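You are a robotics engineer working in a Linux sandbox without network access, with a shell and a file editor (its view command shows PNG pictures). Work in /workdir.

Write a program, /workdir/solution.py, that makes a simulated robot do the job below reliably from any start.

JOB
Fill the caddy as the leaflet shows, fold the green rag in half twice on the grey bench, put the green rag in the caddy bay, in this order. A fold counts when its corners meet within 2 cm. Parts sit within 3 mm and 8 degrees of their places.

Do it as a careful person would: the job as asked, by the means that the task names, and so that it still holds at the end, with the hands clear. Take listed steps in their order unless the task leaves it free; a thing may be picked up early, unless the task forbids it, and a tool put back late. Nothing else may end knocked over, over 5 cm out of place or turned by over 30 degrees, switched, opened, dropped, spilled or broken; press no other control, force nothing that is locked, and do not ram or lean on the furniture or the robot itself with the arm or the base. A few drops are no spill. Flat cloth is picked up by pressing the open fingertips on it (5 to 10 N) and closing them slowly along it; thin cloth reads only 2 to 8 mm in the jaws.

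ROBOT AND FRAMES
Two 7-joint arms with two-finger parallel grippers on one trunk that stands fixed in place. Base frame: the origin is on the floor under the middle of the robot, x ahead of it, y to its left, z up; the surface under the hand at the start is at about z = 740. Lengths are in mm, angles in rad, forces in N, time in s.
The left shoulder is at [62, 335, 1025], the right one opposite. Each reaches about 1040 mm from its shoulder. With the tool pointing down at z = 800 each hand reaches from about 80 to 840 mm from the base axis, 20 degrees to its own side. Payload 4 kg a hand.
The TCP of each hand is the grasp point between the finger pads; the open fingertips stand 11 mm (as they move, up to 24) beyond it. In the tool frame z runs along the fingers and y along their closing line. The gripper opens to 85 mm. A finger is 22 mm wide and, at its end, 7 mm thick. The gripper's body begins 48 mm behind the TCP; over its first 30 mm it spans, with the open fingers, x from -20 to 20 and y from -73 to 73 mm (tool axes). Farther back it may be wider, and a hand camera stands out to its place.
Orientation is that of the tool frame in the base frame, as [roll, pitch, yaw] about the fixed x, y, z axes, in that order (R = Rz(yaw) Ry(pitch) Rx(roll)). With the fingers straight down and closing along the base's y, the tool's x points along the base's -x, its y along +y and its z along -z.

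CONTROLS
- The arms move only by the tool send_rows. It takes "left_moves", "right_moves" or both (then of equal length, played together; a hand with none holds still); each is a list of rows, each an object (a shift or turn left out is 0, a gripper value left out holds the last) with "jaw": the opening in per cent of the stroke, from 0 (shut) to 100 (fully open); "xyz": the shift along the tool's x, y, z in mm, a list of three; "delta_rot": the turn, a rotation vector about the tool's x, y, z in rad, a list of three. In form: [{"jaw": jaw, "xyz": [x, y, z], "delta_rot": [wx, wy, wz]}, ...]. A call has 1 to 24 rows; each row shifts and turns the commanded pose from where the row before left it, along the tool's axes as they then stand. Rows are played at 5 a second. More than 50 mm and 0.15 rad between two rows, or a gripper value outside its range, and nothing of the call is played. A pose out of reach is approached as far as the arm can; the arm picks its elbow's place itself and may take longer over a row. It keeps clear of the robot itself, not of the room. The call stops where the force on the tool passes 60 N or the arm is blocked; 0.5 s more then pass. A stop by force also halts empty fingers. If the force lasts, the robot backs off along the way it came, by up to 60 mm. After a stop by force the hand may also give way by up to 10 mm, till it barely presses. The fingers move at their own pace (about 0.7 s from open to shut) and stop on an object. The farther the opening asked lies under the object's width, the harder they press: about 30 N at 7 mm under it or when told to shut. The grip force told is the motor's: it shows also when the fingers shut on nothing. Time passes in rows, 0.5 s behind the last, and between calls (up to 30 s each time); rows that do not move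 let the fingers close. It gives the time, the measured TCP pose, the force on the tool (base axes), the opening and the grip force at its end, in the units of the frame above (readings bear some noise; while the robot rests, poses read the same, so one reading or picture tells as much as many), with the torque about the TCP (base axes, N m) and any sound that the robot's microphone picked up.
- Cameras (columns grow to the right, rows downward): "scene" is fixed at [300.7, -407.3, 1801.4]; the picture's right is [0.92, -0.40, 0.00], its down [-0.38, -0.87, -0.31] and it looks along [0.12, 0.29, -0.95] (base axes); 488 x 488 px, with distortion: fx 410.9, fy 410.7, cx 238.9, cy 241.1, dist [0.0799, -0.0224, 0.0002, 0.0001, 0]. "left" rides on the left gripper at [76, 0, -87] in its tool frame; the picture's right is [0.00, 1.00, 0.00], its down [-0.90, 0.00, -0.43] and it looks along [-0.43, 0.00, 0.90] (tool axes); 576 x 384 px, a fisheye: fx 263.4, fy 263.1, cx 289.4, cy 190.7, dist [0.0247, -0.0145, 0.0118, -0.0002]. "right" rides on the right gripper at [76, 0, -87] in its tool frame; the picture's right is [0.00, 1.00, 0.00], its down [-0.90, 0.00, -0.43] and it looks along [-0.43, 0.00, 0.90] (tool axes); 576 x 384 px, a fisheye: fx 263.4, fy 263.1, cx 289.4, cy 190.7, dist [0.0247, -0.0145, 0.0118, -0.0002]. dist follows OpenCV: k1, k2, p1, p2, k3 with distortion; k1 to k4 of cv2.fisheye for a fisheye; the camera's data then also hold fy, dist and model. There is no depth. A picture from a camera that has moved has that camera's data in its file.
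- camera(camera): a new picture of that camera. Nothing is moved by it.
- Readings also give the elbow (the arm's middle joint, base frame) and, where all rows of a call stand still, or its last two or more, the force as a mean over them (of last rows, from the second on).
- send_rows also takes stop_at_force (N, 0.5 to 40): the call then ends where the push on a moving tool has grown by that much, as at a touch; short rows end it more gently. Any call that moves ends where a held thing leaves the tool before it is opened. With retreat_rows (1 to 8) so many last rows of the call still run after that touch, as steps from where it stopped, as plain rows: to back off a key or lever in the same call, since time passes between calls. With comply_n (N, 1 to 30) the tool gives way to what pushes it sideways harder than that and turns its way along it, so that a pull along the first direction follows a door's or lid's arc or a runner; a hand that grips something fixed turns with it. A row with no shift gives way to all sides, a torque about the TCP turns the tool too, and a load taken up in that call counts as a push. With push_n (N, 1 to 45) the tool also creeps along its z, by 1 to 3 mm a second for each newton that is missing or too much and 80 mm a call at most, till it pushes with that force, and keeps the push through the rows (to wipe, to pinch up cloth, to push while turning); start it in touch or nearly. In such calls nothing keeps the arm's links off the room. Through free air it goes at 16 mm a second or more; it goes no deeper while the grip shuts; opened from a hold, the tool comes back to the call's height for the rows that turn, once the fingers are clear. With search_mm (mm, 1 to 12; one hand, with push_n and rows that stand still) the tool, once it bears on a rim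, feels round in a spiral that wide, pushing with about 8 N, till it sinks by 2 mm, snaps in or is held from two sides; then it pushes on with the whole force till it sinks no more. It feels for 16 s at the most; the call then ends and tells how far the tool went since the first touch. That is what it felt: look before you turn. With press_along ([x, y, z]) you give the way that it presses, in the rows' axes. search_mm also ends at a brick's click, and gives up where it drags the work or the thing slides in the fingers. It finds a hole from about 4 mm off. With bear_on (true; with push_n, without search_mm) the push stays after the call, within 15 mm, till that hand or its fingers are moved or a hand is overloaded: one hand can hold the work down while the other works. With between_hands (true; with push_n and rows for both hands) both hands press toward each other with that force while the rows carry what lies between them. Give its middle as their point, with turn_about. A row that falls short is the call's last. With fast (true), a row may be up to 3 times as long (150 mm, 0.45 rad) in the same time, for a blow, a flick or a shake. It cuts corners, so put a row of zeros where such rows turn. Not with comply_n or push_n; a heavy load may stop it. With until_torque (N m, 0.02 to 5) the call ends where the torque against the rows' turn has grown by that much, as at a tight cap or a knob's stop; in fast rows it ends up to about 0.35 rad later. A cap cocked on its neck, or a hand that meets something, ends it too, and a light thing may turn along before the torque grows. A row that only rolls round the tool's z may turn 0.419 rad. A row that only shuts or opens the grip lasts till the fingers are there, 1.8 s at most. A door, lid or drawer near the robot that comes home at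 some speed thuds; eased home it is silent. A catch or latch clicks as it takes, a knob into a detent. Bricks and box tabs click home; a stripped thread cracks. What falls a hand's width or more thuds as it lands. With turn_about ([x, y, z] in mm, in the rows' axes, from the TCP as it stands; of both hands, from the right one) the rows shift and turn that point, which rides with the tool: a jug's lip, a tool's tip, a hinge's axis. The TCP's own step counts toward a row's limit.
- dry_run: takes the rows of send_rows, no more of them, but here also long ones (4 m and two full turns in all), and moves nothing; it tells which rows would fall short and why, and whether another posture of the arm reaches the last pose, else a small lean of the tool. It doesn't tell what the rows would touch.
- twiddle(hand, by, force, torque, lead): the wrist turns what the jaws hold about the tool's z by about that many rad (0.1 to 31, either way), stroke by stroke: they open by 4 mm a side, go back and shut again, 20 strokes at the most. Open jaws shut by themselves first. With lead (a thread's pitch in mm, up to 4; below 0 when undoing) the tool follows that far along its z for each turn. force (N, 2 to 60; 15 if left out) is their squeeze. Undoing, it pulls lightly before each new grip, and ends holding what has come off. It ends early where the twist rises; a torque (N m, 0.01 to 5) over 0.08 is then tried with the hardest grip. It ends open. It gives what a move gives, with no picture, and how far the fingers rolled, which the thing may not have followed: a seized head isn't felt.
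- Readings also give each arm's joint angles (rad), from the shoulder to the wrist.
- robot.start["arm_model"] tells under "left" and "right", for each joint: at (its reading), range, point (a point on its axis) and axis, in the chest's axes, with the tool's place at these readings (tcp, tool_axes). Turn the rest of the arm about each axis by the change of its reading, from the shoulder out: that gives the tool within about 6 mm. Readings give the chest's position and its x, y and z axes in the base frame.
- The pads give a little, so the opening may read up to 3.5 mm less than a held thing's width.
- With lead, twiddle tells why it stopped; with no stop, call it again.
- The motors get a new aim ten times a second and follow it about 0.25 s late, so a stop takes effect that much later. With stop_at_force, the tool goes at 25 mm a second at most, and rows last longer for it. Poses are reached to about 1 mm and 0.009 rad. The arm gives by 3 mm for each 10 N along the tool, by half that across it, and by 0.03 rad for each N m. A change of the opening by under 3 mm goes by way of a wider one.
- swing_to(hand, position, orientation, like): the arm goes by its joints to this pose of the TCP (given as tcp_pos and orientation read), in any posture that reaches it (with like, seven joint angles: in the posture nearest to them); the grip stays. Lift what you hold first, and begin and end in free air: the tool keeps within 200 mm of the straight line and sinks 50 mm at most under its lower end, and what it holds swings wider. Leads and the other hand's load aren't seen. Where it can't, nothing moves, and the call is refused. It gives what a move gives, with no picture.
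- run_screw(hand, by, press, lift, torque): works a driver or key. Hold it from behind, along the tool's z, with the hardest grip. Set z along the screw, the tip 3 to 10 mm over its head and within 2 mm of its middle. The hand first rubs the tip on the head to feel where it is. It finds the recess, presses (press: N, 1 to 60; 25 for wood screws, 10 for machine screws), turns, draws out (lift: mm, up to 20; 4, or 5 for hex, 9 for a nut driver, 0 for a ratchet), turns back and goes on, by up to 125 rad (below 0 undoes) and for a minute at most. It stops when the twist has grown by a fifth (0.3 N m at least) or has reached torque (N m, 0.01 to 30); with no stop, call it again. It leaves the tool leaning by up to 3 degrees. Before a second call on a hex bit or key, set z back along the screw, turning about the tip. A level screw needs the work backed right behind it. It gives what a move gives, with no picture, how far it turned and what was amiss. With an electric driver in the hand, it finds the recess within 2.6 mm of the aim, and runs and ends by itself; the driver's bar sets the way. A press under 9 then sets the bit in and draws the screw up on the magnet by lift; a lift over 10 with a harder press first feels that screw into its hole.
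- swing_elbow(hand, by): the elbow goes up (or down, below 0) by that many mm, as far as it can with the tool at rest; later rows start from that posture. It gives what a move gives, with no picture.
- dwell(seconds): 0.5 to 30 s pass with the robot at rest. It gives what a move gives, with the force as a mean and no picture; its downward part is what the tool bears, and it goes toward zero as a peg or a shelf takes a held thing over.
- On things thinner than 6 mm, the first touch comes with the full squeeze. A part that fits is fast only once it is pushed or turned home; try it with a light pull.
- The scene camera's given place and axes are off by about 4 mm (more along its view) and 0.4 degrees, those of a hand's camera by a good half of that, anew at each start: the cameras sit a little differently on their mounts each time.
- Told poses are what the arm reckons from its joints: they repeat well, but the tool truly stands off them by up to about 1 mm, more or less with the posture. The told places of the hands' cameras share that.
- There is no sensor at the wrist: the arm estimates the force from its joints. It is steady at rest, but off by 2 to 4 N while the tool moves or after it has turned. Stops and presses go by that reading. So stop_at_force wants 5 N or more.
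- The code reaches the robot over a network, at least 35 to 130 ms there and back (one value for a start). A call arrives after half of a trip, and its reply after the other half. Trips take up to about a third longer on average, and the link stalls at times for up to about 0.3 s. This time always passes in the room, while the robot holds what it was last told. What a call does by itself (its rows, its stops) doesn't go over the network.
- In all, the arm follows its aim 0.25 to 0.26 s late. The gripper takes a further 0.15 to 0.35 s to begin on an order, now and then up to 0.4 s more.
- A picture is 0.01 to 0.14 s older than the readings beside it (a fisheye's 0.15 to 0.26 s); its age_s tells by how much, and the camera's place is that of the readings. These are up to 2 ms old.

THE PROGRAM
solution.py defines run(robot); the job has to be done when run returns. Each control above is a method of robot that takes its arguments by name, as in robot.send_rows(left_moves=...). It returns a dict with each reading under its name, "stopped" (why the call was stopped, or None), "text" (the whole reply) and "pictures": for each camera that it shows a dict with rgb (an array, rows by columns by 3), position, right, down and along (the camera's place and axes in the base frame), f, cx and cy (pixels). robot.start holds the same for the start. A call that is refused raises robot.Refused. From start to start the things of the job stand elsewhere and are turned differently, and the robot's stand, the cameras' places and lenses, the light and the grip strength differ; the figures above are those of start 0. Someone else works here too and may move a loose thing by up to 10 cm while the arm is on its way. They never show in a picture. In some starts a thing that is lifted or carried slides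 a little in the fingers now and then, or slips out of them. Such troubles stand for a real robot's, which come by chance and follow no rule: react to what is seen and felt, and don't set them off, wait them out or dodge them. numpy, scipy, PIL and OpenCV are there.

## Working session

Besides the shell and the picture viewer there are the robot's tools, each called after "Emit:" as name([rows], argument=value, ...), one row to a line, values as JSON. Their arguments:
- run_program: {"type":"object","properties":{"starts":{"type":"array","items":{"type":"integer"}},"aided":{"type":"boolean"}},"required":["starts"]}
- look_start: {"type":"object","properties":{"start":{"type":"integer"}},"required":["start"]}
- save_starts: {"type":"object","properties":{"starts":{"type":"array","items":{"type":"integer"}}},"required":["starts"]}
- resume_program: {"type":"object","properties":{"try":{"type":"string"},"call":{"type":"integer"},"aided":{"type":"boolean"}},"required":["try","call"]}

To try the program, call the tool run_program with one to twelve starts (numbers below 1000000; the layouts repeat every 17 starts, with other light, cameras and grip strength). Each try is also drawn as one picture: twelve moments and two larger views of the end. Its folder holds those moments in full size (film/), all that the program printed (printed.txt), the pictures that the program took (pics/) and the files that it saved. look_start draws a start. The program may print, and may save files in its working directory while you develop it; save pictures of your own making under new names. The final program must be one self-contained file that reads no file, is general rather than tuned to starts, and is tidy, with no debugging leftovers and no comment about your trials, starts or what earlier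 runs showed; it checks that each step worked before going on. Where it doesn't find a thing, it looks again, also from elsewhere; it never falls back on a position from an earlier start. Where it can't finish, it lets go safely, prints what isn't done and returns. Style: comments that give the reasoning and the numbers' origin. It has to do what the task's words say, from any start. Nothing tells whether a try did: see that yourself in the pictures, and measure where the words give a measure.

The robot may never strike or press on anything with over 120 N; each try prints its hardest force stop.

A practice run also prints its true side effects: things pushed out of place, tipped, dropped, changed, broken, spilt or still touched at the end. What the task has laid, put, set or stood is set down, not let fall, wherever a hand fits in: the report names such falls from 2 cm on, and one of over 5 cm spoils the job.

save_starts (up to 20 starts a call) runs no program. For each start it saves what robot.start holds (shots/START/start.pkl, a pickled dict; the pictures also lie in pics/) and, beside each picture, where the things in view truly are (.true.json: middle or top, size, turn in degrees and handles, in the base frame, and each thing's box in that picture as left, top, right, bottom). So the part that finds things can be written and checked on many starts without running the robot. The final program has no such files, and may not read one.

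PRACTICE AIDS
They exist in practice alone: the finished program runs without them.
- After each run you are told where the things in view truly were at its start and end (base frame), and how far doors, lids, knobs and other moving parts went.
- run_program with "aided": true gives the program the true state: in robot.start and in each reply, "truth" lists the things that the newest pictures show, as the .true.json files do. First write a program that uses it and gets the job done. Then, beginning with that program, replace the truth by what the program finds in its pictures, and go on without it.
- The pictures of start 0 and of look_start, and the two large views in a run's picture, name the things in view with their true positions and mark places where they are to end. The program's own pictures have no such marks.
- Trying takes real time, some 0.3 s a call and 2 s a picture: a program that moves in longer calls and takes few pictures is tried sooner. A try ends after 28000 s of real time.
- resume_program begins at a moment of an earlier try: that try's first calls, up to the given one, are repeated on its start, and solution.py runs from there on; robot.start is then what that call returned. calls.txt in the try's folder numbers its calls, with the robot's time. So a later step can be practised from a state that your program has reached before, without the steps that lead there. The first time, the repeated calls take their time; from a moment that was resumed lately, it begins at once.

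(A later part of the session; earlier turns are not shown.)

```bash
cd /workdir/dev; cat p10_geom.py p20_motion.py
```

```text
import contextlib
import functools
import itertools

import cv2
import numpy as np
from scipy import ndimage
from scipy.optimize import least_squares
from scipy.spatial.transform import Rotation

AHEAD, LEFT, UP = np.eye(3)
BENCH = 740.0  # height of the bench top, as the task tells it


# ---------------------------------------------------------------- geometry

def unit(v):
    v = np.asarray(v, float)
    return v / max(np.linalg.norm(v), 1e-12)


def norm(v):
    return float(np.linalg.norm(v))


def wrap(angle):
    return (angle + np.pi) % (2 * np.pi) - np.pi


def heading(angle):
    return np.array([np.cos(angle), np.sin(angle), 0.0])


def angle_of(v):
    return float(np.arctan2(v[1], v[0]))


def at_height(p, z):
    return np.array([p[0], p[1], z], float)


def turn(rotvec):
    return cv2.Rodrigues(np.asarray(rotvec, float))[0]


def rotvec_of(R):
    return Rotation.from_matrix(R).as_rotvec()


def tool_down(side, lean=0.0, roll=0.0):
    """Tool axes with the fingers down and the camera towards heading `side`.

    `lean` tips the wrist towards the camera's side, `roll` towards tool y.
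    """
    x = heading(side)
    R = np.column_stack([x, np.cross(-UP, x), -UP])
    return R @ turn([0, -lean, 0]) @ turn([roll, 0, 0])


class View:
    """One picture with its lens model."""

    def __init__(self, pic, mount=np.zeros(6)):
        self.rgb = np.ascontiguousarray(pic["rgb"])
        self.h, self.w = self.rgb.shape[:2]
        u, _, vt = np.linalg.svd(np.column_stack([pic["right"], pic["down"], pic["along"]]))
        self.told = np.array(pic["position"], float), u @ vt
        self.remount(mount)
        self.f = np.array([pic["f"], pic.get("fy", pic["f"])], float)
        self.c = np.array([pic["cx"], pic["cy"]], float)
        self.fisheye = pic.get("model") == "fisheye"
        self.k = np.array(pic.get("dist", np.zeros(5)), float)
        # 1 where the room shows: inside the lens's circle and not behind the robot.
        self.clear = (cv2.blur(self.rgb.max(2), (5, 5)) > 3).astype(np.float32)

    def remount(self, mount):
        """Correct the told place by a shift and a turn in the camera's own axes."""
        pos, R = self.told
        self.pos, self.R = pos + R @ mount[:3], R @ turn(mount[3:])

    def _bend(self, t):
        k, s = self.k, t * t
        if self.fisheye:
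            return t * (1 + s * (k[0] + s * (k[1] + s * (k[2] + s * k[3]))))
        return t * (1 + s * (k[0] + s * (k[1] + s * k[4])))

    def project(self, points):
        q = (np.asarray(points, float) - self.pos) @ self.R
        r = np.maximum(np.hypot(q[..., 0], q[..., 1]), 1e-9)
        t = np.minimum(np.arctan2(r, q[..., 2]), 1.6 if self.fisheye else 1.1)
        t = self._bend(t if self.fisheye else np.tan(t))
        return q[..., :2] * (t / r)[..., None] * self.f + self.c

    def rays(self, pixels):
        m = (np.asarray(pixels, float) - self.c) / self.f
        r = np.maximum(np.hypot(m[..., 0], m[..., 1]), 1e-9)
        t = r.copy()
        for _ in range(6):
            t = t * r / self._bend(t)
        t = t if self.fisheye else np.arctan(t)
        d = np.concatenate([m * (np.sin(t) / r)[..., None], np.cos(t)[..., None]], -1)
        return d @ self.R.T

    def on_plane(self, pixels, z):
        d = self.rays(pixels)
        return self.pos + d * ((z - self.pos[2]) / np.minimum(d[..., 2], -1e-3))[..., None]

    def hide(self, balls, margin=10):
        """Mark what balls (x, y, z, radius) cover, and a margin (px) round it."""
        for ball in balls:
            ray = ball[:3] - self.pos
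            if ray @ self.R[:, 2] > 0.35 * norm(ray) and norm(ray) > 1.5 * ball[3]:
                radius = self.f[0] * np.arcsin(ball[3] / norm(ray)) + margin
                cv2.circle(self.clear, self.project(ball[:3]).astype(int).tolist(), int(radius), 0, -1)

    def smooth(self):
        return cv2.GaussianBlur(self.rgb.astype(np.float32), (0, 0), 0.7)

    def tone(self):
        """Colour against the bench's: log ratios red/green and blue/green, and log brightness.

        Cast and exposure differ from camera to camera and the light falls off
        across the bench, so brightness is taken against the bench nearby.
        """
        red, green, blue = np.moveaxis(np.log(self.smooth + 40), 2, 0)
        tone = np.dstack([red - green, blue - green, (red + green + blue) / 3])
        spots = self.on_plane(np.dstack(np.meshgrid(np.arange(0, self.w, 4), np.arange(0, self.h, 4))), BENCH)
        small = tone[::4, ::4]
        bench = (np.abs(spots[..., :2] - [540, -120]) < [190, 500]).all(2) & (self.clear[::4, ::4] > 0)
        grey = np.array([0, 0, 5.1])
        for within in ([0.13, 0.16, 0.6], [0.06, 0.07, 0.45], [0.04, 0.05, 0.35]):
            like = bench & (np.abs(small - grey) < within).all(2)
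            grey = np.median(small[like], axis=0) if like.sum() > 30 else grey
        weight = like.astype(np.float32)
        light = cv2.GaussianBlur(weight * (small[..., 2] - grey[2]), (0, 0), 12)
        light /= cv2.GaussianBlur(weight, (0, 0), 12) + 0.01
        tone[..., 2] -= cv2.resize(light, (self.w, self.h))
        return (tone - grey).astype(np.float32)


def sample(image, pixels):
    """Bilinear values of an image at an array of (column, row) places."""
    pixels = np.asarray(pixels, np.float32)
    flat = pixels.reshape(-1, 2)
    width = 1024  # cv2.remap takes no map side of 32767 or more
    padded = np.zeros(((len(flat) // width + 1) * width, 2), np.float32)
    padded[:len(flat)] = flat
    out = cv2.remap(image, padded.reshape(-1, width, 2), None, cv2.INTER_LINEAR)
    out = out.reshape((-1,) + image.shape[2:])[:len(flat)]
    return out.reshape(pixels.shape[:-1] + image.shape[2:])


class Arm:
    """Kinematics of one arm from the model that the robot tells."""

    def __init__(self, model, chest, chest_axes):
        C = np.array(chest_axes, float).T
        self.q0 = np.array(model["at"], float)
        self.range = np.array(model["range"], float)
        self.points = np.array(model["point"], float) @ C.T + chest
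        self.axes = np.array([unit(a) for a in model["axis"]]) @ C.T
        self.tcp = C @ np.array(model["tcp"], float) + chest
        u, _, vt = np.linalg.svd(C @ np.array(model["tool_axes"], float).T)
        self.tool = u @ vt

    def forward(self, q):
        """TCP, tool axes, and each joint's point and axis."""
        R, t = np.eye(3), np.zeros(3)
        points, axes = np.empty((7, 3)), np.empty((7, 3))
        for i in range(7):
            points[i], axes[i] = R @ self.points[i] + t, R @ self.axes[i]
            step = turn(axes[i] * (q[i] - self.q0[i]))
            R, t = step @ R, step @ (t - points[i]) + points[i]
        return R @ self.tcp + t, R @ self.tool, points, axes

    def solve(self, p, R, q, upright=0.0, steps=40):
        """Joint angles near q for a pose, or None.

        With `upright` the spare freedom is used to raise the elbow.
        """
        q = np.array(q, float)
        low, high = self.range[:, 0] + 0.04, self.range[:, 1] - 0.04
        for i in range(steps):
            at, axes_at, points, axes = self.forward(q)
            error = np.concatenate([(p - at) / 300, cv2.Rodrigues(R @ axes_at.T)[0].ravel()])
            free = upright if i < steps - 8 else 0.0
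            if norm(error) < 1e-3 and not free:
                return q
            J = np.vstack([np.cross(axes, at - points).T / 300, axes.T])
            inverse = J.T @ np.linalg.inv(J @ J.T + 1e-3 * np.eye(6))
            dq = inverse @ error
            if free:
                rise = np.zeros(7)
                rise[:3] = np.cross(axes[:3], points[3] - points[:3])[:, 2] / 300
                dq += free * (np.eye(7) - inverse @ J) @ rise
            q = np.clip(q + dq * min(1.0, 0.4 / max(np.abs(dq).max(), 1e-9)), low, high)
        return None


# --------------------------------------------------------------- obstacles

class Box:
    def __init__(self, foot, size, axes=np.eye(3)):
        self.half, self.axes = np.array(size, float) / 2, axes
        self.middle = foot + axes[:, 2] * self.half[2]

    def distance(self, points):
        d = np.abs((points - self.middle) @ self.axes) - self.half
        return np.linalg.norm(np.maximum(d, 0), axis=-1) + np.minimum(d.max(-1), 0)


class Rod:
    def __init__(self, foot, axis, length, radius):
        self.axis, self.half, self.radius = axis, length / 2, radius
        self.middle = foot + axis * self.half

    def distance(self, points):
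        along = (points - self.middle) @ self.axis
        out = np.linalg.norm(points - self.middle - along[..., None] * self.axis, axis=-1)
        a, b = np.abs(along) - self.half, out - self.radius
        return np.hypot(np.maximum(a, 0), np.maximum(b, 0)) + np.minimum(np.maximum(a, b), 0)


class Room:
    """What is known to stand about, as named lists of solids."""

    def __init__(self):
        self.solids = {}

    def gap(self, balls, touching=()):
        """Least distance of balls (x, y, z, radius) from the solids, and whose it is."""
        gaps = [(float((solid.distance(balls[..., :3]) - balls[..., 3]).min()), name)
                for name, solids in self.solids.items() if name not in touching
                for solid in solids]
        return min(gaps, default=(np.inf, None))


# ------------------------------------------------------------------ motion

class Trouble(Exception):
    """A step went wrong in a way that calls for a new look and a new try."""


class Blocked(Trouble):
    """A move cannot be made; nothing has moved."""


def toward(way, angle):
    """The level rotation vector that tips fingers which point down towards a way."""
    return np.cross(way, UP) * angle


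def split_pose(R):
    """Tool axes as (level rotation vector that tips the tool, camera side)."""
    axis = np.cross(-UP, R[:, 2])
    tip = unit(axis) * np.arctan2(norm(axis), -R[2, 2])
    return tip, angle_of(turn(-tip) @ R[:, 0])


def join_pose(tip, side):
    return turn(tip) @ tool_down(side)


def finger_length(width):
    """How far the fingertips stand beyond the TCP: 11 mm open, 24 mm shut, on an arc."""
    return float(np.interp(width, [0, 20, 42, 65, 85], [24.5, 24, 22.5, 18, 11]))


def gripper_balls(width):
    """The hand as balls (x, y, z, radius) in the tool frame, fingers first."""
    end, y = finger_length(width), width / 2
    half = [(x, y + 3.5, end - d, 3.5) for x in (-7.5, 0, 7.5) for d in (3.5, 11, 19, 27, 35)]
    for x in (-7, 7):  # the links bulge outwards behind the 38 mm long pads
        half += [(x, y + 8, end - 46, 9), (x, y + 17, end - 61, 13), (x, y / 2 + 35, end - 78, 14),
                 (x, 54, -78, 17)]
    half += [(0, 24, -68, 20), (56, 25, -153, 29)]
    body = [(0, 0, -68, 20), (0, 0, -108, 41), (0, 0, -145, 41), (0, 0, -185, 39),
            (0, 0, -225, 39), (0, 0, -265, 41), (0, 0, -310, 48),
            (83, 0, -100, 21), (55, 0, -115, 20), (56, 0, -153, 29), (-45, 0, -104, 21)]
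    half = np.array(half, float)
    return np.vstack([half, half * [1, -1, 1, 1], body])


class Goal:
    """A pose that a hand passes, with the speed (mm/s), opening and clearance of the way there."""

    def __init__(self, p, R=None, jaw=None, speed=220.0, clearance=None):
        self.p, self.R, self.jaw, self.speed = np.array(p, float), R, jaw, speed
        self.clearance = clearance


class Hand:
    STROKE = 85.0
    UPPER, FORE, WRIST = 420.8, 314.4, 309.5  # link lengths of the told arm model
    SHUT = finger_length(0)

    def __init__(self, rig, name):
        self.rig, self.name = rig, name
        start = rig.robot.start
        self.arm = Arm(start["arm_model"][name], np.array(start["chest position"]),
                       start["chest axes"])
        self.shoulder = self.arm.points[1]
        self.mount = np.zeros(6)  # how its camera sits off the told place
        self.load = np.empty((0, 4))  # what it holds, as balls in the tool frame

    def read(self, key):
        return np.array(self.rig.readings[f"{self.name}_{key}"], float)

    p = property(lambda self: self.read("tcp_pos"))
    R = property(lambda self: Rotation.from_euler("xyz", self.read("orientation")).as_matrix())
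    q = property(lambda self: self.read("joint angles"))
    force = property(lambda self: self.read("force"))
    width = property(lambda self: float(self.read("gripper_width")))
    tip = property(lambda self: self.p + self.SHUT * self.R[:, 2])
    side = property(lambda self: split_pose(self.R)[1])

    def bearing(self, p):
        return angle_of(np.asarray(p) - self.shoulder)

    def elbow(self, wrist):
        """The elbow's highest place for a place of the wrist."""
        line = wrist - self.shoulder
        d = np.clip(norm(line), 150, self.UPPER + self.FORE - 1)
        along = (d * d + self.UPPER ** 2 - self.FORE ** 2) / (2 * d)
        u = unit(line)
        return self.shoulder + along * u + np.sqrt(self.UPPER ** 2 - along ** 2) * unit(UP - u[2] * u)

    def ease(self, p, R):
        """Least margin (rad) that the elbow-up posture keeps at a pose.

        Outside it the wrist flips over or a joint meets its stop (the told
        ranges, less a little), and the arm then swings its elbow into the room.
        """
        wrist = p - self.WRIST * R[:, 2]
        line = wrist - self.shoulder
        if not 200 < norm(line) < self.UPPER + self.FORE - 1:
            return -1.0
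        elbow = self.elbow(wrist)
        along = unit(wrist - elbow)
        across = heading(angle_of(line) + np.pi / 2)
        fold = np.arccos(along @ unit(elbow - self.shoulder))
        bend = np.arccos(np.clip(R[:, 2] @ along, -1, 1))
        swivel = np.arctan2(R[:, 2] @ across, R[:, 2] @ np.cross(across, along))
        roll = np.arctan2(along @ R[:, 1], along @ R[:, 0])
        return float(min(fold - 0.4, 2.4 - fold, bend - 0.25, 1.97 - bend, 1.5 - abs(swivel),
                         2.75 - abs(roll), (norm(line[:2]) - 130) / 200))

    def posture(self, p, R):
        """The elbow-up joint angles for a pose, or None if it is out of reach."""
        seed = [self.arm.axes[0, 2] * self.bearing(p - self.WRIST * R[:, 2]),
                0.6, 0.0, 1.3, 0.0, 1.2, 0.0]
        _, axes, _, joint_axes = self.arm.forward(seed)
        seed[6] = np.sign(joint_axes[6, 2]) * wrap(split_pose(R)[1] - split_pose(axes)[1])
        return self.arm.solve(p, R, seed, upright=0.5)

    def balls(self, p, R, width, elbow=None, laden=True):
        """Hand, load and arm as balls in the base frame; the elbow is up unless it is given."""
        hand = np.vstack([gripper_balls(width)] + [self.load] * laden)
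        hand[:, :3] = p + hand[:, :3] @ R.T
        wrist = p - self.WRIST * R[:, 2]
        elbow = self.elbow(wrist) if elbow is None else elbow
        return np.vstack([hand, np.linspace([*wrist, 46], [*elbow, 50], 8),
                          np.linspace([*elbow, 52], [*self.shoulder, 52], 9)])

    body = property(lambda self: self.balls(self.p, self.R, self.width, self.read("elbow")))

    def raise_elbow(self):
        """Move by move the elbow drifts sideways, in the end into the wall."""
        if norm(self.read("elbow") - self.elbow(self.p - self.WRIST * self.R[:, 2])) > 70:
            with contextlib.suppress(Trouble):
                self.rig.call("swing_elbow", hand=self.name, by=200)

    def least_lean(self, place, side, along=None, tilt=np.zeros(3)):
        """The most upright pose with this camera side that the arm takes easily.

        `place` gives the TCP for given tool axes. The tool is tipped by `tilt`
        and leans in the upright plane of heading `along` (else of the shoulder).
        """
        along = self.bearing(place(tool_down(side))) if along is None else along
        for lean in sorted(np.arange(-0.9, 0.91, 0.03), key=abs):
            R = join_pose(tilt + toward(heading(along), lean), side)
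            if self.ease(place(R), R) > 0.08:
                return place(R), R
        raise Blocked(f"the {self.name} hand cannot reach {np.round(place(tool_down(side)))}")

    def tip_at(self, point, side=None, speed=200.0, jaw=None, **leaning):
        """The goal that brings the shut fingertips to a point."""
        pose = self.least_lean(lambda R: point - self.SHUT * R[:, 2],
                               self.side if side is None else side, **leaning)
        return Goal(*pose, jaw=jaw, speed=speed)

    def shifted(self, by, speed=200.0, jaw=None):
        """The goal that shifts the fingertips and turns the tool no more than it must."""
        try:
            return self.tip_at(self.tip + by, speed=speed, jaw=jaw, tilt=split_pose(self.R)[0])
        except Blocked:
            return Goal(self.p + by, jaw=jaw, speed=speed)

    def aim(self, target, distance, side):
        """The goal from which the camera sees a target clear of the fingers."""
        camera, sight = np.array([76, 0, -87.0]), np.array([-np.sin(0.1), 0, np.cos(0.1)])
        return Goal(*self.least_lean(lambda R: target - R @ (camera + distance * sight), side))

    def legs(self, goals):
        """Start and end of each leg as (place, tip, side).

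        Turns go round the way that keeps the last joint off its stops, which
        lie where the camera faces the shoulder.
        """
        q = self.q
        _, R, _, axes = self.arm.forward(np.append(q[:6], 0.0))
        mid = self.bearing(self.p) + wrap(split_pose(R)[1] - self.bearing(self.p))
        wound = mid - q[6] * float(axes[6] @ R[:, 2])
        last = (self.p, split_pose(self.R)[0], wound + wrap(self.side - wound))
        out = []
        for goal in goals:
            tip, side = last[1:]
            if goal.R is not None:
                tip, side = split_pose(goal.R)
                mid = self.bearing(goal.p - self.WRIST * goal.R[:, 2])
                near = last[2] + wrap(side - last[2])
                side = near if abs(near - last[2]) < 0.3 else mid + wrap(side - mid)
            out.append((last, (goal.p, tip, side)))
            last = out[-1][1]
        return out

    def go(self, *goals, **options):
        return self.rig.go({self: goals}, **options)

    def highest(self, p, R, limit):
        """The highest place over p, up to a limit, at which the arm still takes these axes."""
        places = (at_height(p, z) for z in np.arange(limit, p[2], -15))
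        return next((place for place in places if self.ease(place, R) > 0), p)

    def travel(self, goal, jaw=None):
        """Go to a goal by the lowest way that is free: up, across and down."""
        self.raise_elbow()
        low, high = sorted((self.p[2], goal.p[2]))
        inner = at_height((self.p + goal.p) / 2 * [1, 0.7, 0], low)  # room to turn in, off the wall
        for clearance, detour, rise in itertools.product((12, 3), (0, 1), (0, 35, 80, 130, 190)):
            stops = [(inner, self.R), (inner, goal.R)] * detour + [(goal.p, goal.R)]
            route = [Goal(self.highest(self.p, self.R, high + rise), speed=150)]
            route += [Goal(self.highest(p, R, high + rise), R, jaw, clearance=clearance) for p, R in stops]
            with contextlib.suppress(Blocked):
                return self.go(*route, Goal(goal.p, goal.R, speed=120))
        raise Blocked(f"the {self.name} hand finds no way to {np.round(goal.p)}")

    def view(self, target, distance, sides):
        """Look at a target with the camera on the first of these sides that can be reached."""
        for side in sides:
            with contextlib.suppress(Blocked):
                self.travel(self.aim(target, distance, side))
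                return self.look()
        raise Blocked(f"the {self.name} hand cannot look at {np.round(target)}")

    def grip(self, width):
        return self.rig.send({self: [{"jaw": 100 * width / self.STROKE}]})

    def look(self):
        self.rig.wait(0.5)  # a picture is up to 0.26 s older than its pose
        view = View(self.rig.call("camera", camera=self.name)["pictures"][self.name], self.mount)
        view.hide(self.body[:len(gripper_balls(0))], 5)
        view.hide(next(hand for hand in self.rig.hands if hand is not self).body)
        return view


class Rig:
    """The robot: both hands, the latest readings and what it knows of the room."""

    def __init__(self, robot):
        self.robot = robot
        self.readings = dict(robot.start)
        self.left, self.right = Hand(self, "left"), Hand(self, "right")
        self.hands = (self.left, self.right)
        self.room = Room()

    def call(self, control, **arguments):
        try:
            reply = getattr(self.robot, control)(**arguments)
        except self.robot.Refused as refusal:
            raise Trouble(f"{control} was refused: {refusal}") from None
        self.readings.update(reply)
        return reply

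    def wait(self, seconds):
        self.call("dwell", seconds=seconds)

    def send(self, rows, **options):
        """Play rows, 24 to a call; gives the reason of a stop, or None."""
        for i in range(0, max(map(len, rows.values())), 24):
            moves = {hand.name + "_moves": r[i:i + 24] for hand, r in rows.items()}
            stopped = self.call("send_rows", **moves, **options)["stopped"]
            if stopped:
                return stopped
        return None

    def gap(self, moving, touching=()):
        """Least clearance, and from what, of the moving hands {hand: balls}."""
        a, b = (moving[hand] if hand in moving else hand.body for hand in self.hands)
        between = np.linalg.norm(a[:, None, :3] - b[:, :3], axis=2) - a[:, None, 3] - b[:, 3]
        return min((float(between.min()) - 10, "other arm"),
                   self.room.gap(np.vstack(list(moving.values())), touching))

    def path(self, plan):
        """Row by row, poses {hand: (p, R, width)} through goals, and the clearance asked there."""
        legs = {hand: hand.legs(goals) for hand, goals in plan.items()}
        width = {hand: hand.width for hand in plan}
        for i in range(len(next(iter(plan.values())))):
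            count = 1
            for hand, goals in plan.items():
                a, b = legs[hand][i]
                turning = np.hypot(norm(b[1] - a[1]), b[2] - a[2])
                step = min(goals[i].speed / 5, 48.0)  # 5 rows a second, 50 mm and 0.15 rad a row
                count = max(count, int(np.ceil(max(norm(b[0] - a[0]) / step, turning / 0.125))))
                width[hand] = width[hand] if goals[i].jaw is None else goals[i].jaw
            for t in np.arange(1, count + 1) / count:
                poses = {}
                for hand in plan:
                    p, tip, side = (a + t * (b - a) for a, b in zip(*legs[hand][i]))
                    poses[hand] = (p, join_pose(tip, side), width[hand])
                yield poses, next(iter(plan.values()))[i].clearance

    def rows(self, plan, touching=()):
        """The rows for a plan; raises Blocked if hand or arm would hit something on it.

        The arm follows rows with the least turn of its joints, which foretells the elbow's way.
        """
        before = {hand: (hand.p, hand.R, hand.width) for hand in plan}
        joints = {hand: hand.q for hand in plan}
        least = min(self.gap({hand: hand.body for hand in plan}, touching)[0] - 1, 0)
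        rows = {hand: [] for hand in plan}
        for poses, clearance in self.path(plan):
            moving = {}
            for hand, (p, R, width) in poses.items():
                q = hand.arm.solve(p, R, joints[hand])
                if q is None and clearance is not None:
                    raise Blocked("the way is out of reach")
                joints[hand] = joints[hand] if q is None else q
                moving[hand] = hand.balls(p, R, width, hand.arm.forward(joints[hand])[2][3])
                p0, R0, width0 = before[hand]
                row = {"xyz": (R0.T @ (p - p0)).tolist(), "delta_rot": rotvec_of(R0.T @ R).tolist()}
                rows[hand].append(row if width == width0 else {**row, "jaw": 100 * width / Hand.STROKE})
            gap, name = self.gap(moving, touching)
            if gap < (least if clearance is None else clearance):
                raise Blocked(f"the way is blocked by the {name}")
            before = poses
        return rows

    def go(self, plan, touching=(), **options):
        """Lead one or both hands through their goals; gives the reason of a stop asked for."""
        stopped = self.send(self.rows(plan, touching), **options)
        if stopped and "stop_at_force" not in options:
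            raise Trouble(stopped)
        if not stopped and any(norm(hand.p - goals[-1].p) > 25 for hand, goals in plan.items()):
            raise Trouble("a move fell short")
        return stopped
```

```bash
cd /workdir/dev; sed -n 270,375p p50_rag.py; echo ------; cat dbg_rag.py t_rag.py t_site.py dbg.py var.sh
```

```text
        self.rig, self.site = rig, site
        self.left, self.right = rig.hands
        self.rounds = 0  # counts the tries, so that each differs from the last

    # The free part of the bench: left of the caddy, and not too near the left shoulder.
    near = property(lambda self: max(self.site.front + 35, 330))
    low = property(lambda self: self.site.caddy.left)
    high = property(lambda self: self.site.left)
    mid = property(lambda self: min(self.low + 235, (self.low + self.high) / 2 + 5))

    # -- moves

    def look_down(self, hand, x, y, distance, side=0.0, z=BENCH + 2):
        goal = hand.aim(np.array([x, y, BENCH]), distance, side)
        try:
            hand.go(hand.shifted(UP * max(900 - hand.tip[2], 0), jaw=60), goal)
        except Blocked:
            hand.travel(goal, jaw=60)
        return Sheet(hand.look(), z)

    def make_room(self, room):
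        """The right hand waits high up, so far right of the caddy's left end."""
        right = self.right
        aside = right.tip_at(np.array([self.near + 60, max(self.low - room, -520), 1050]), 0.6, jaw=60)
        if norm(right.p - aside.p) > 20:
            try:
                right.go(right.shifted(UP * max(930 - right.tip[2], 0) - 20 * LEFT), aside)
            except Blocked:
                self.site.retreat()
                right.travel(aside)

    def see(self, x, y, distance, room=170, z=BENCH + 2):
        self.make_room(room)
        return self.look_down(self.left, x, y, distance, z=z)

    def holds(self, choice):
        """Holds for (hand, place, ridge, tilt), on the bench or in the bay; raises Blocked if unfit."""
        holds = []
        for hand, p, *way in choice:
            on_table = p[0] > self.site.front + 275 and p[1] < self.high + 150
            if p[0] < self.site.front + 25 or (p[1] > self.high - 25 and not on_table):
                raise Blocked("there is no bench under the fingers")
            holds.append(Hold(hand, at_height(p, BENCH + Caddy.FLOOR * self.site.caddy.covers(p)), *way))
        return holds

    def approach(self, holds):
        height = 220 if max(hold.hand.tip[2] for hold in holds) > BENCH + 120 else 45
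        return self.rig.rows({hold.hand: hold.approach(height) for hold in holds}, self.GROUND)

    def pinch(self, holds, push):
        """Close on the cloth and lift it a little."""
        rig, hands = self.rig, [hold.hand for hold in holds]
        stopped = rig.send(self.approach(holds))
        if stopped:
            raise Trouble(stopped)
        closing = [{"jaw": 100 * width / Hand.STROKE} for width in (*np.linspace(Hold.WIDTH, 0, 9), 0)]
        rig.send(dict.fromkeys(hands, closing[:1] * 3), push_n=push)
        rig.send(dict.fromkeys(hands, closing), push_n=push)
        rig.send(rig.rows({hand: [hand.shifted(18 * UP, 70)] for hand in hands}, list(self.site.solids)))
        rig.send(dict.fromkeys(hands, [{"jaw": 0}]))

    def take(self, choices):
        """Pinch at the first choice that the hands can reach; tells whether there was one.

        A miss is tried again with more push, within the 5 to 10 N that the task tells.
        """
        for choice in choices:
            with contextlib.suppress(Blocked):
                holds = self.holds(choice)
                self.approach(holds)
                break
        else:
            return False
        self.pinch(holds, 6.5)
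        for hold, push in itertools.product(holds, (8, 9.5)):
            if hold.hand.width < self.HELD:
                hold.hand.grip(Hold.WIDTH)
                self.pinch([hold], push)
        if min(hold.hand.width for hold in holds) < self.HELD:
            raise Trouble("the fingers missed the cloth")
        return True

    def let_go(self, *hands, sweep=2 * UP, width=32):
        """Open and rise; a sweep first tips a standing crease over."""
        self.rig.send({hand: [{"jaw": 100 * width / Hand.STROKE}] for hand in hands})
        self.rig.go({hand: [hand.shifted(sweep, 80), hand.shifted(sweep + 70 * UP)] for hand in hands},
                    touching=self.GROUND)

    def slip_off(self, hand):
        """Open a little and draw a slanted hand back from under the cloth."""
        hand.grip(13)
        back = -40 * hand.R[:, 2]
        hand.go(hand.shifted(back, 50), hand.shifted(back + 60 * UP), touching=self.GROUND)

    @staticmethod
    def apart(span):
        """The lean that keeps the hands' bodies clear of each other at a span."""
        return float(np.interp(span, [90, 200], [0.36, 0.0]))

    def across(self, a, b):
        """The choice, if any, of pinches for both hands at two points with the pleats on their line.

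        The left arm can reach over the right one, but not the other way round.
        """
        a, b = sorted((a, b), key=lambda p: -p @ heading(1.0))
        e, lean = unit(a - b), self.apart(norm(a - b))
------
def _take(s,r,holds,push):
    c=corners(s.rig); out=[]
    for h in holds:
        w=h.hand.width
        d=np.linalg.norm(c-h.hand.tip,axis=1); out.append(f"{h.hand.name[0].upper()} w{w} c{d.argmin()}@{d.min():.0f}")
    note(s.rig,'pinch',push,*out)
hook(RagWork,'pinch',_take)
hook(RagWork,'lay_out',lambda s,r,*a,**k: note(s.rig,f'laid span {norm(s.left.tip-s.right.tip):.0f} open {T(s.rig,"green rag")["lies_open"]}',s.left.width,s.right.width))
hook(RagWork,'open_up',before=lambda s,*a: note(s.rig,'OPEN'))
def _half(s,r):
    c=corners(s.rig); o=np.argsort(c[:,1]); out=[]
    under=s.__dict__.get('_near')
    for i,j in (o[:2],o[2:]):
        if under is not None and i in under: i,j=j,i
        out.append((c[i]-c[j])[:2].astype(int).tolist())
    s._order=o
    note(s.rig,'HALF top-bottom',out,'z',(c[:,2]-740).astype(int).tolist(),np.round(r[0].rectangle()[2:],2))
hook(RagWork,'half',_half)
def _once(s):
    ends=[s.right.tip,s.left.tip]; e=unit((ends[1]-ends[0])*[1,1,0]); n=np.cross(e,UP)
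    c=corners(s.rig); o=np.argsort(c@n)[:2]; s._near=list(o)
    note(s.rig,'FOLD1',round(angle_of(e),1),[round(float((ends[np.argmin([norm(p-c[i]) for p in ends])]-c[i])@n)) for i in np.argsort(c@n)])
hook(RagWork,'fold_once',before=_once)
def _f2(s):
    c=corners(s.rig); o=s.__dict__.get('_order',np.arange(4))
    return f"fixed-moved {(c[o[:2]].mean(0)-c[o[2:]].mean(0)).round().astype(int).tolist()} "+spread4(s.rig)
hook(RagWork,'slip_off',lambda s,r,h,*a: note(s.rig,'off',_f2(s)),lambda s,h,*a: note(s.rig,'held',h.width,_f2(s)))
hook(RagWork,'quarter',lambda s,r,sh: note(s.rig,'QUARTER',np.round(sh.rectangle()[2:],2),np.round(s.breadths).astype(int).tolist(),_f2(s)))
hook(RagWork,'bay_goals',lambda s,r,h: note(s.rig,'BAY',round(h),s.left.width))
def _stowed(s,r):
    t=T(s.rig,'green rag'); note(s.rig,'STOWED',spread4(s.rig),'centre',np.array(t['centre'])-s.site.caddy.bay,t.get('size'),t['lies_open'])
hook(RagWork,'stow',_stowed)
LAST,BROLL,SHIFT=VAR[:3]
class Enough(Exception): pass
def layout(rig):
    c=T(rig,'paint caddy')
    if c is None: rig.right.look(); c=T(rig,'paint caddy')
    return int(np.argmin([abs(l[2]-c['centre'][0])+abs(l[3]-c['centre'][1])+abs(l[4]-c['yaw']) for l in _LAY]))
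def run(robot):
    rig=Rig(robot)
    try:
        k=layout(rig); site=true_site(rig,k); site.filled=[]
        for h in rig.hands: site.go_home(h)
        w=RagWork(rig,site); note(rig,'layout',k)
        def late(s,x,y,d,**k):
            if rig.readings['clock']>VAR[3] and d>400: raise Enough
        hook(RagWork,'see',before=late)
        for attempt in range(12):
            try:
                w.spread(2*(attempt>0)); w.fold_once(); w.fold_again(); w.stow(); w.check_stowed(); note(rig,'END',spread4(rig)); break
            except Trouble as e: w.recover(e)
    except Trouble as e: note(rig,'TROUBLE',e)
    except Enough: note(rig,'TIME')
    except Exception: print(_tb.format_exc()[-900:])
_LAY=[[725, -20, 492, -81, -95, 811, -142, -83], [775, -70, 553, -85, 72, 873, -187, -80], [775, -70, 552, 28, 104, 870, -170, -71], [675, -170, 438, -218, 102, 762, -254, -90], [625, -20, 414, -33, 79, 701, -119, -96], [775, -170, 495, -194, 78, 813, -254, -79], [775, -70, 551, -118, -97, 847, -185, -100], [725, -120, 503, -161, 74, 818, -218, -100], [775, -120, 525, -154, 66, 852, -236, -95], [725, -120, 487, -159, 96, 739, -217, -86], [675, -220, 469, -215, -79, 762, -331, -86], [775, -120, 535, -97, -99, 825, -234, -91], [725, -70, 489, -94, 72, 779, -157, -92], [625, -70, 386, -133, 111, 710, -179, -76], [775, -170, 512, -195, -91, 857, -284, -96], [775, -70, 530, -130, 178, 853, -194, -90], [775, -120, 547, -159, -97, 853, -209, -107]]
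def virtual_fill(site):
    site.filled=list(SHAPES); site.set_caddy(site.caddy.R,site.caddy.t)
def true_site(rig,k):
    bx,by,cx,cy,ca,lx,ly,la=_LAY[k]; site=Site(rig)
    site.front,site.left,site.wall=bx-415,by+620,by-620
    site.solids.update({"bench":[Box([bx,by,700],[830,1240,40])],"wall":[Box([700,site.wall-50,0],[2000,100,2500])],"next table":[Box([site.front+645,site.left+405,700],[800,800,40])]})
    site.set_caddy(turn(UP*np.radians(ca)),np.array([cx,cy,740.])); virtual_fill(site)
    R=turn(UP*np.radians(la+90)); f=np.array([lx,ly,740.])-R[:,0]*67; leaning=R@axes_along(LEAFLET_UP)
    site.solids["leaflet"]=[Box(f+20*leaning[:,0],[40,420,297],leaning),Box(f+120*R[:,0],[150,420,100],R)]
    return site


# ---- development hooks (not part of the final program)
import time as _time, pickle as _pickle, json as _json, traceback as _tb
_T0=_time.time()
np.set_printoptions(precision=1,suppress=True,linewidth=200)
_N=[0]; _K=[0]; _TRUTH={}
_oldcall=Rig.call
_LOG=open('log.jsonl','w'); _OUT=open('out.txt','w'); _print=print
def print(*a,**k): _print(*a,file=_OUT,flush=True)
def _call(self,control,**a):
    _N[0]+=1
    rep=_oldcall(self,control,**a)
    for t in rep.get('truth') or []: _TRUTH[t['name']]=t
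    if rep.get('stopped') and 'as was asked' not in rep['stopped']: print(f'  !{_N[0]} STOP',rep['stopped'][:160])
    if control=='send_rows':
        extra=[k+': '+str(v) for k,v in rep.items() if not k.startswith(('head pan','left_','right_','chest','truth','pictures','text','stopped','clock')) and 'joints allow' not in k and not k.startswith(('stop','hardest'))]
        if extra: print(f'  !{_N[0]}',[e.replace('approached as far as the arm can','').replace('(1 is at the shoulder)','')[:200] for e in extra])
    rec={k:v for k,v in rep.items() if k not in('pictures','text')}
    rec['n']=_N[0]; rec['control']=control; rec['real']=round(_time.time()-_T0,1)
    rec['args']={k:v for k,v in a.items() if not k.endswith('_moves')}
    if control=='camera':
        _K[0]+=1; _pickle.dump((rep['pictures'][a['camera']],rep.get('truth'),{**{k:v for k,v in self.readings.items() if k.startswith(('left_','right_'))},'mount':getattr(self,a['camera']).mount if a['camera']!='scene' else None}),open(f"v{_K[0]:03d}_{_N[0]}{a['camera'][0]}.pkl",'wb'))
    _LOG.write(_json.dumps(rec,default=str)+'\n'); _LOG.flush()
    return rep
Rig.call=_call
_oldinit=Rig.__init__
def _init(self,robot): _pickle.dump({k:v for k,v in robot.start.items() if k!='pictures'},open('start.pkl','wb')); _oldinit(self,robot)
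Rig.__init__=_init
def T(rig,name):
    for t in rig.readings.get('truth') or []: _TRUTH[t['name']]=t
    return _TRUTH.get(name)
def note(rig,*a): print(f"[{_N[0]} v{_K[0]} t={rig.readings['clock']:.0f}]",*a)
def corners(rig):
    t=T(rig,'green rag'); return np.array(t['own_corners']) if t else None
def spread4(rig):
    c=corners(rig); d=np.linalg.norm(c[:,None,:2]-c[None,:,:2],axis=2); o=np.argsort(c[:,2]); r=(c-c.mean(0)).round().astype(int)
    return f"max {d.max():.0f} x {r[:,0].tolist()} y {r[:,1].tolist()} z {(c[:,2]-740).astype(int).tolist()}"
def hook(cls,name,after=None,before=None):
    old=getattr(cls,name)
    def new(self,*a,**k):
        if before: before(self,*a,**k)
        r=old(self,*a,**k)
        if after: after(self,r,*a,**k)
        return r
    setattr(cls,name,new)
cd /workdir/dev; echo "VAR=$1" > var.py; shift; ./mk.sh p10_geom.py p20_motion.py dbg.py arm.py var.py "$@"
```

```bash
cd /workdir/dev; diff old/p50_rag_v4.py p50_rag.py | head -330
```

```text
174,183c174,197
<     def hem(self, a, b):
<         """Width of pale cloth outside the green along the edge a to b, in line widths."""
<         u, steps = np.cross(unit(b - a), UP), np.arange(-56, 19.0)
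<         starts = [self.border(p, u) for p in np.linspace(a, b, 14)[2:-2]]
<         rgb = np.median([self.profile(self.rgb, p, u, steps, 14) for p in starts], axis=0)
<         green, bench = rgb[26:46].mean(0), rgb[-5:].mean(0)
<         pale = rgb[:22][np.argmax(rgb[:22, 0])]
<         shares = np.linalg.lstsq(np.column_stack([pale - bench, green - bench]), (rgb - bench).T,
<                                  rcond=None)[0][0]
<         return float(shares[55:65].sum() / max(shares[:22].sum(), 1.0))
---
>     @functools.cached_property
>     def colours(self):
>         """The print's pale and its green."""
>         rgb = self.read(self.rgb, self.points)
>         return np.array([np.median(rgb[rgb[:, 0] >= np.percentile(rgb[:, 0], 90)], axis=0),
>                          np.median(rgb, axis=0)])
> 
>     def rim(self, p, u):
>         """Where the cloth ends on the way u from p: a pale hem may lie outside the green."""
>         border, steps = self.border(p, u, 12), np.arange(0, 20, 0.5)
>         rgb = self.profile(self.rgb, border, u, steps, 12)
>         ground = rgb[-8:].mean(0)
>         cloth = np.linalg.lstsq((self.colours - ground).T, (rgb - ground).T, rcond=None)[0].sum(0)
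>         return border + steps[np.argmax(cloth < 0.5)] * u
> 
>     def hemmed(self, a, b):
>         """Whether the edge that runs anticlockwise from a to b ends in a pale hem."""
>         out = np.cross(unit(b - a), UP)
>         widths = [(self.rim(p, out) - self.border(p, out, 12)) @ out for p in np.linspace(a, b, 14)[2:-2]]
>         return np.percentile(widths, 60) > 0.6 * LINE
> 
>     def breadth(self, p, u):
>         """How broad the folded cloth is along u through p, a point midway."""
>         return float((self.rim(p + RAG / 4 * u, u) - self.rim(p - RAG / 4 * u, -u)) @ u)
204c218
<         covered = ((local > [low, 0]) & (local < [high, 235])).all(1).sum() * 4 / ((high - low) * 235)
---
>         covered = ((local > [low, 0]) & (local < [high, 220])).all(1).sum() * 4 / ((high - low) * 220)
208c222
<         hem = self.hem(a, b) > 0.45
---
>         hem = self.hemmed(a, b)
212c226
<             if not self.covers([p + 250 * n]).all():  # a deeper flap would not drop open
---
>             if not self.covers([p + 235 * n]).all():  # a deeper flap would not drop open
226c240
<     """A pinch at a point of the bench: the fingertips slide and raise a pleat along `ridge`."""
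---
>     """A pinch at a point: the fingertips slide and raise a pleat along `ridge`."""
231c245
<         self.hand, self.p, self.ridge = hand, at_height(p, BENCH), ridge
---
>         self.hand, self.p = hand, p
236,238c250,251
<         def place(R):
<             lean = R[2, 0]  # a leaning fingertip touches with a corner, 11 mm off its middle
<             return self.p + 4 * UP - R @ [-11 * np.clip(lean / 0.15, -1, 1), 0, finger_length(self.WIDTH)]
---
>         def place(R):  # a leaning fingertip touches with a corner, 11 mm off its middle
>             return p + 4 * UP - R @ [-11 * np.clip(R[2, 0] / 0.15, -1, 1), 0, finger_length(self.WIDTH)]
240c253
<         self.tcp, self.R = hand.least_lean(place, self.side, **self.leaning)
---
>         self.down = Goal(*hand.least_lean(place, self.side, **self.leaning), speed=60)
242,243c255,257
<     def moved(self, by):
<         return Hold(self.hand, self.p + by, self.ridge, self.leaning["tilt"])
---
>     def approach(self, height):
>         return [self.hand.tip_at(self.p + height * UP, self.side, jaw=self.WIDTH, tilt=self.leaning["tilt"]),
>                 self.hand.tip_at(self.p + 30 * UP, self.side, **self.leaning), self.down]
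252c266,267
<     HELD, MANY = 1.4, 3.4
---
>     HELD, SINGLE = 1.4, 2.7
>     GROUND = ("bench", "bay", "next table")
257,260c272
<         # The free part of the bench, left of the caddy and not too near the left shoulder.
<         self.near = max(site.front + 35, 330)
<         self.low, self.high = site.caddy.left, site.left
<         self.mid = min(self.low + 235, (self.low + self.high) / 2 + 5)
---
>         self.rounds = 0  # counts the tries, so that each differs from the last
262c274,278
<     # -- moves
---
>     # The free part of the bench: left of the caddy, and not too near the left shoulder.
>     near = property(lambda self: max(self.site.front + 35, 330))
>     low = property(lambda self: self.site.caddy.left)
>     high = property(lambda self: self.site.left)
>     mid = property(lambda self: min(self.low + 235, (self.low + self.high) / 2 + 5))
264,266c280
<     def look_down(self, hand, target, distance, side=0.0):
<         hand.go(hand.shifted(UP * max(900 - hand.tip[2], 0), jaw=60), hand.aim(target, distance, side))
<         return Sheet(hand.look())
---
>     # -- moves
268,273c282,292
<     def see(self, x, y, distance, room=170):
<         """Look down with the left hand's camera; the right hand makes so much room."""
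<         left, right = self.left, self.right
<         for hand in (right, left):
<             if hand.tip[2] < 800:
<                 self.rise([hand], 810 - hand.tip[2])
---
>     def look_down(self, hand, x, y, distance, side=0.0, z=BENCH + 2):
>         goal = hand.aim(np.array([x, y, BENCH]), distance, side)
>         try:
>             hand.go(hand.shifted(UP * max(900 - hand.tip[2], 0), jaw=60), goal)
>         except Blocked:
>             hand.travel(goal, jaw=60)
>         return Sheet(hand.look(), z)
> 
>     def make_room(self, room):
>         """The right hand waits high up, so far right of the caddy's left end."""
>         right = self.right
276,277c295,317
<             right.go(right.shifted(UP * max(930 - right.tip[2], 0) - 20 * LEFT), aside)
<         return self.look_down(left, np.array([x, y, BENCH]), distance)
---
>             try:
>                 right.go(right.shifted(UP * max(930 - right.tip[2], 0) - 20 * LEFT), aside)
>             except Blocked:
>                 self.site.retreat()
>                 right.travel(aside)
> 
>     def see(self, x, y, distance, room=170, z=BENCH + 2):
>         self.make_room(room)
>         return self.look_down(self.left, x, y, distance, z=z)
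> 
>     def holds(self, choice):
>         """Holds for (hand, place, ridge, tilt), on the bench or in the bay; raises Blocked if unfit."""
>         holds = []
>         for hand, p, *way in choice:
>             on_table = p[0] > self.site.front + 275 and p[1] < self.high + 150
>             if p[0] < self.site.front + 25 or (p[1] > self.high - 25 and not on_table):
>                 raise Blocked("there is no bench under the fingers")
>             holds.append(Hold(hand, at_height(p, BENCH + Caddy.FLOOR * self.site.caddy.covers(p)), *way))
>         return holds
> 
>     def approach(self, holds):
>         height = 220 if max(hold.hand.tip[2] for hold in holds) > BENCH + 120 else 45
>         return self.rig.rows({hold.hand: hold.approach(height) for hold in holds}, self.GROUND)
281,311c321,332
<         rig, open_ = self.rig, 100 * Hold.WIDTH / Hand.STROKE
<         high = 220 if max(h.hand.tip[2] for h in holds) > BENCH + 120 else 45
<         rig.go({h.hand: [h.hand.tip_at(h.p + high * UP, h.side, jaw=h.WIDTH, tilt=h.leaning["tilt"]),
<                          h.hand.tip_at(h.p + 30 * UP, h.side, **h.leaning),
<                          Goal(h.tcp, h.R, speed=60)] for h in holds}, touching=["bench"])
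<         rig.send({h.hand: [{"jaw": open_}] * 3 for h in holds}, push_n=push)
<         closing = [{"jaw": jaw} for jaw in (*np.linspace(open_, 0, 9), 0)]
<         rig.send({h.hand: closing for h in holds}, push_n=push)
<         self.rise([h.hand for h in holds], 18, 70)
<         rig.send({h.hand: [{"jaw": 0}] for h in holds})
< 
<     def take(self, *holds, push=6.5, aside=None):
<         """Pinch till every hand has the cloth.
< 
<         A miss is tried again with more push. If `aside` gives each hand a shift,
<         so is a pinch of several layers: that much aside, and with less push.
<         """
<         holds, pushes = {h.hand: h for h in holds}, dict.fromkeys((h.hand for h in holds), push)
<         self.pinch(holds.values(), push)
<         for hand, hold in holds.items():
<             for retry in range(2):
<                 if hand.width < self.HELD:
<                     pushes[hand] += 1.5
<                 elif aside and hand.width > self.MANY and not retry:
<                     hold, pushes[hand] = hold.moved(aside[hand]), push - 1.5
<                 else:
<                     break
<                 hand.grip(Hold.WIDTH)
<                 self.pinch([hold], pushes[hand])
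<         if min(hand.width for hand in holds) < self.HELD:
<             raise Trouble("the fingers missed the cloth")
---
>         rig, hands = self.rig, [hold.hand for hold in holds]
>         stopped = rig.send(self.approach(holds))
>         if stopped:
>             raise Trouble(stopped)
>         closing = [{"jaw": 100 * width / Hand.STROKE} for width in (*np.linspace(Hold.WIDTH, 0, 9), 0)]
>         rig.send(dict.fromkeys(hands, closing[:1] * 3), push_n=push)
>         rig.send(dict.fromkeys(hands, closing), push_n=push)
>         rig.send(rig.rows({hand: [hand.shifted(18 * UP, 70)] for hand in hands}, list(self.site.solids)))
>         rig.send(dict.fromkeys(hands, [{"jaw": 0}]))
> 
>     def take(self, choices):
>         """Pinch at the first choice that the hands can reach; tells whether there was one.
313,314c334,350
<     def rise(self, hands, by, speed=150):
<         self.rig.go({hand: [hand.shifted(by * UP, speed)] for hand in hands}, touching=["bench"])
---
>         A miss is tried again with more push, within the 5 to 10 N that the task tells.
>         """
>         for choice in choices:
>             with contextlib.suppress(Blocked):
>                 holds = self.holds(choice)
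>                 self.approach(holds)
>                 break
>         else:
>             return False
>         self.pinch(holds, 6.5)
>         for hold, push in itertools.product(holds, (8, 9.5)):
>             if hold.hand.width < self.HELD:
>                 hold.hand.grip(Hold.WIDTH)
>                 self.pinch([hold], push)
>         if min(hold.hand.width for hold in holds) < self.HELD:
>             raise Trouble("the fingers missed the cloth")
>         return True
316,327c352,360
<     def let_go(self, *hands, sweep=None):
<         """Open and rise; a sweep first tips the standing crease over."""
<         self.rig.send({hand: [{"jaw": 30 if sweep is not None else 45}] for hand in hands})
<         shift = 2 * UP + (0 if sweep is None else 40 * sweep)
<         self.rig.go({hand: [hand.shifted(shift, 80), hand.shifted(shift + 70 * UP)] for hand in hands},
<                     touching=["bench"])
< 
<     def slip_off(self, hand, width=13):
<         """Open, the lower finger staying where it is, and draw a slanted hand back from under the cloth."""
<         up = hand.R[:, 1] * np.sign(hand.R[2, 1]) * (width - 13) / 2
<         hand.go(Goal(hand.p + up / 2, jaw=width / 2), Goal(hand.p + up, jaw=width), touching=["bench", "bay"])
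<         hand.grip(width)
---
>     def let_go(self, *hands, sweep=2 * UP, width=32):
>         """Open and rise; a sweep first tips a standing crease over."""
>         self.rig.send({hand: [{"jaw": 100 * width / Hand.STROKE}] for hand in hands})
>         self.rig.go({hand: [hand.shifted(sweep, 80), hand.shifted(sweep + 70 * UP)] for hand in hands},
>                     touching=self.GROUND)
> 
>     def slip_off(self, hand):
>         """Open a little and draw a slanted hand back from under the cloth."""
>         hand.grip(13)
329c362
<         hand.go(hand.shifted(back, 50), hand.shifted(back + 60 * UP), touching=["bench", "bay"])
---
>         hand.go(hand.shifted(back, 50), hand.shifted(back + 60 * UP), touching=self.GROUND)
335a369,378
>     def across(self, a, b):
>         """The choice, if any, of pinches for both hands at two points with the pleats on their line.
> 
>         The left arm can reach over the right one, but not the other way round.
>         """
>         a, b = sorted((a, b), key=lambda p: -p @ heading(1.0))
>         e, lean = unit(a - b), self.apart(norm(a - b))
>         if e @ heading(1.0) > 0.2 and norm(a - b) > 90:
>             yield (self.left, a, e, toward(-e, lean)), (self.right, b, e, toward(e, lean))
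> 
351c394
<                      for hand, way in ((left, 1), (right, -1))}, touching=["bench"])
---
>                      for hand, way in ((left, 1), (right, -1))}, touching=self.GROUND)
353,354c396,397
<     def lay_out(self, hang, start, left_at=None):
<         """Lift what both hands hold, draw it taut and lay it down trailing.
---
>     def lay_out(self, hang=245.0, end=None, way=1, left_at=None):
>         """Lift what both hands hold, draw it taut and lay it down trailing, ahead (1) or back (-1).
356,357c399,400
<         The hands go forward a little faster than down, so that the lower edge
<         is drawn back flat as it lands.
---
>         The hands end at x = `end`. At first they go on much faster than down:
>         that drags the lower edge flat, whose corners would else be rolled under.
360,362c403,406
<         span = max(norm(left.tip - right.tip) - 10, 88)
<         self.rise(rig.hands, 70)
<         self.abreast(span, (start + 20, hang + 55, 180))
---
>         end = self.near + 275 if end is None else end
>         start, span = end - way * (hang + 62), max(norm(left.tip - right.tip) - 10, 88)
>         rig.go({hand: [hand.shifted(70 * UP, 150)] for hand in rig.hands}, touching=self.GROUND)
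>         self.abreast(span, (start + 45 * way, hang + 55, 180))
368c412
<         self.abreast(span, (start - 15, hang + 40, 150), left_at=left_at)
---
>         self.abreast(span, (start, hang + 30, 150), left_at=left_at)
370c414,415
<         self.abreast(span, (start - 5, hang + 15, 120), (start + hang + 30, 13, 120), left_at=left_at)
---
>         self.abreast(span, (start, hang + 12, 120), (start + 90 * way, hang - 25, 120), (end, 13, 120),
>                      left_at=left_at)
372,384c417,436
<     def on_bench(self, p):
<         return p[0] > self.site.front + 25 and p[1] < self.high - 25
< 
<     def across(self, a, b):
<         """Pinches for both hands at two points, with the pleats on their line.
< 
<         The left arm can reach over the right one, but not the other way round.
<         """
<         a, b = sorted((a, b), key=lambda p: -p @ heading(1.0))
<         e, lean = unit(a - b), self.apart(norm(a - b))
<         if e @ heading(1.0) < 0.2 or norm(a - b) < 90 or not (self.on_bench(a) and self.on_bench(b)):
<             raise Blocked("the two places do not suit the hands")
<         return Hold(self.left, a, e, tilt=toward(-e, lean)), Hold(self.right, b, e, tilt=toward(e, lean))
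---
>     def recover(self, trouble):
>         """Set down whatever the hands hold, on the free part of the bench, and lift them clear."""
>         print(f"trying again: {trouble}")
>         left, right = self.left, self.right
>         aloft = [hand for hand in (right, left) if 0.5 < hand.width < 15 and hand.tip[2] > BENCH + 40]
>         if len(aloft) == 2:
>             with contextlib.suppress(Trouble):
>                 self.abreast(max(norm(left.tip - right.tip) - 10, 88), (self.near + 230, 20, 150))
>                 aloft = []
>         for hand in self.rig.hands:
>             if hand not in aloft[-1:]:
>                 hand.grip(36)
>         for hand in aloft[-1:]:
>             with contextlib.suppress(Trouble):
>                 self.site.retreat(but=hand)
>                 down = np.array([self.near + 200, self.mid, BENCH + 30])
>                 hand.travel(hand.tip_at(down + [-120, 0, 300], hand.bearing(down)))
>                 hand.go(hand.tip_at(down, speed=150))
>             hand.grip(36)
>         self.site.retreat()
388,389c440,450
<     def draw_out(self, ends):
<         """Hang the rag from the first end that the left hand can take, and lay it down trailing.
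---
>     def ends(self, sheet):
>         """Choices for one pinch of the left hand: corners first, then ends, then anywhere."""
>         turns = 2.4 * (self.rounds + np.arange(8))  # the golden angle spreads them evenly
>         ends = [(c.p, unit(c.ahead + c.back)) for c in sheet.corners()][self.rounds % 3:]
>         for p, inward in ends + [sheet.end(heading(angle)) for angle in turns]:
>             yield [(self.left, p + 32 * inward, -inward)]
>         for p, angle in zip(np.random.default_rng(self.rounds).permutation(sheet.points), np.arange(60)):
```

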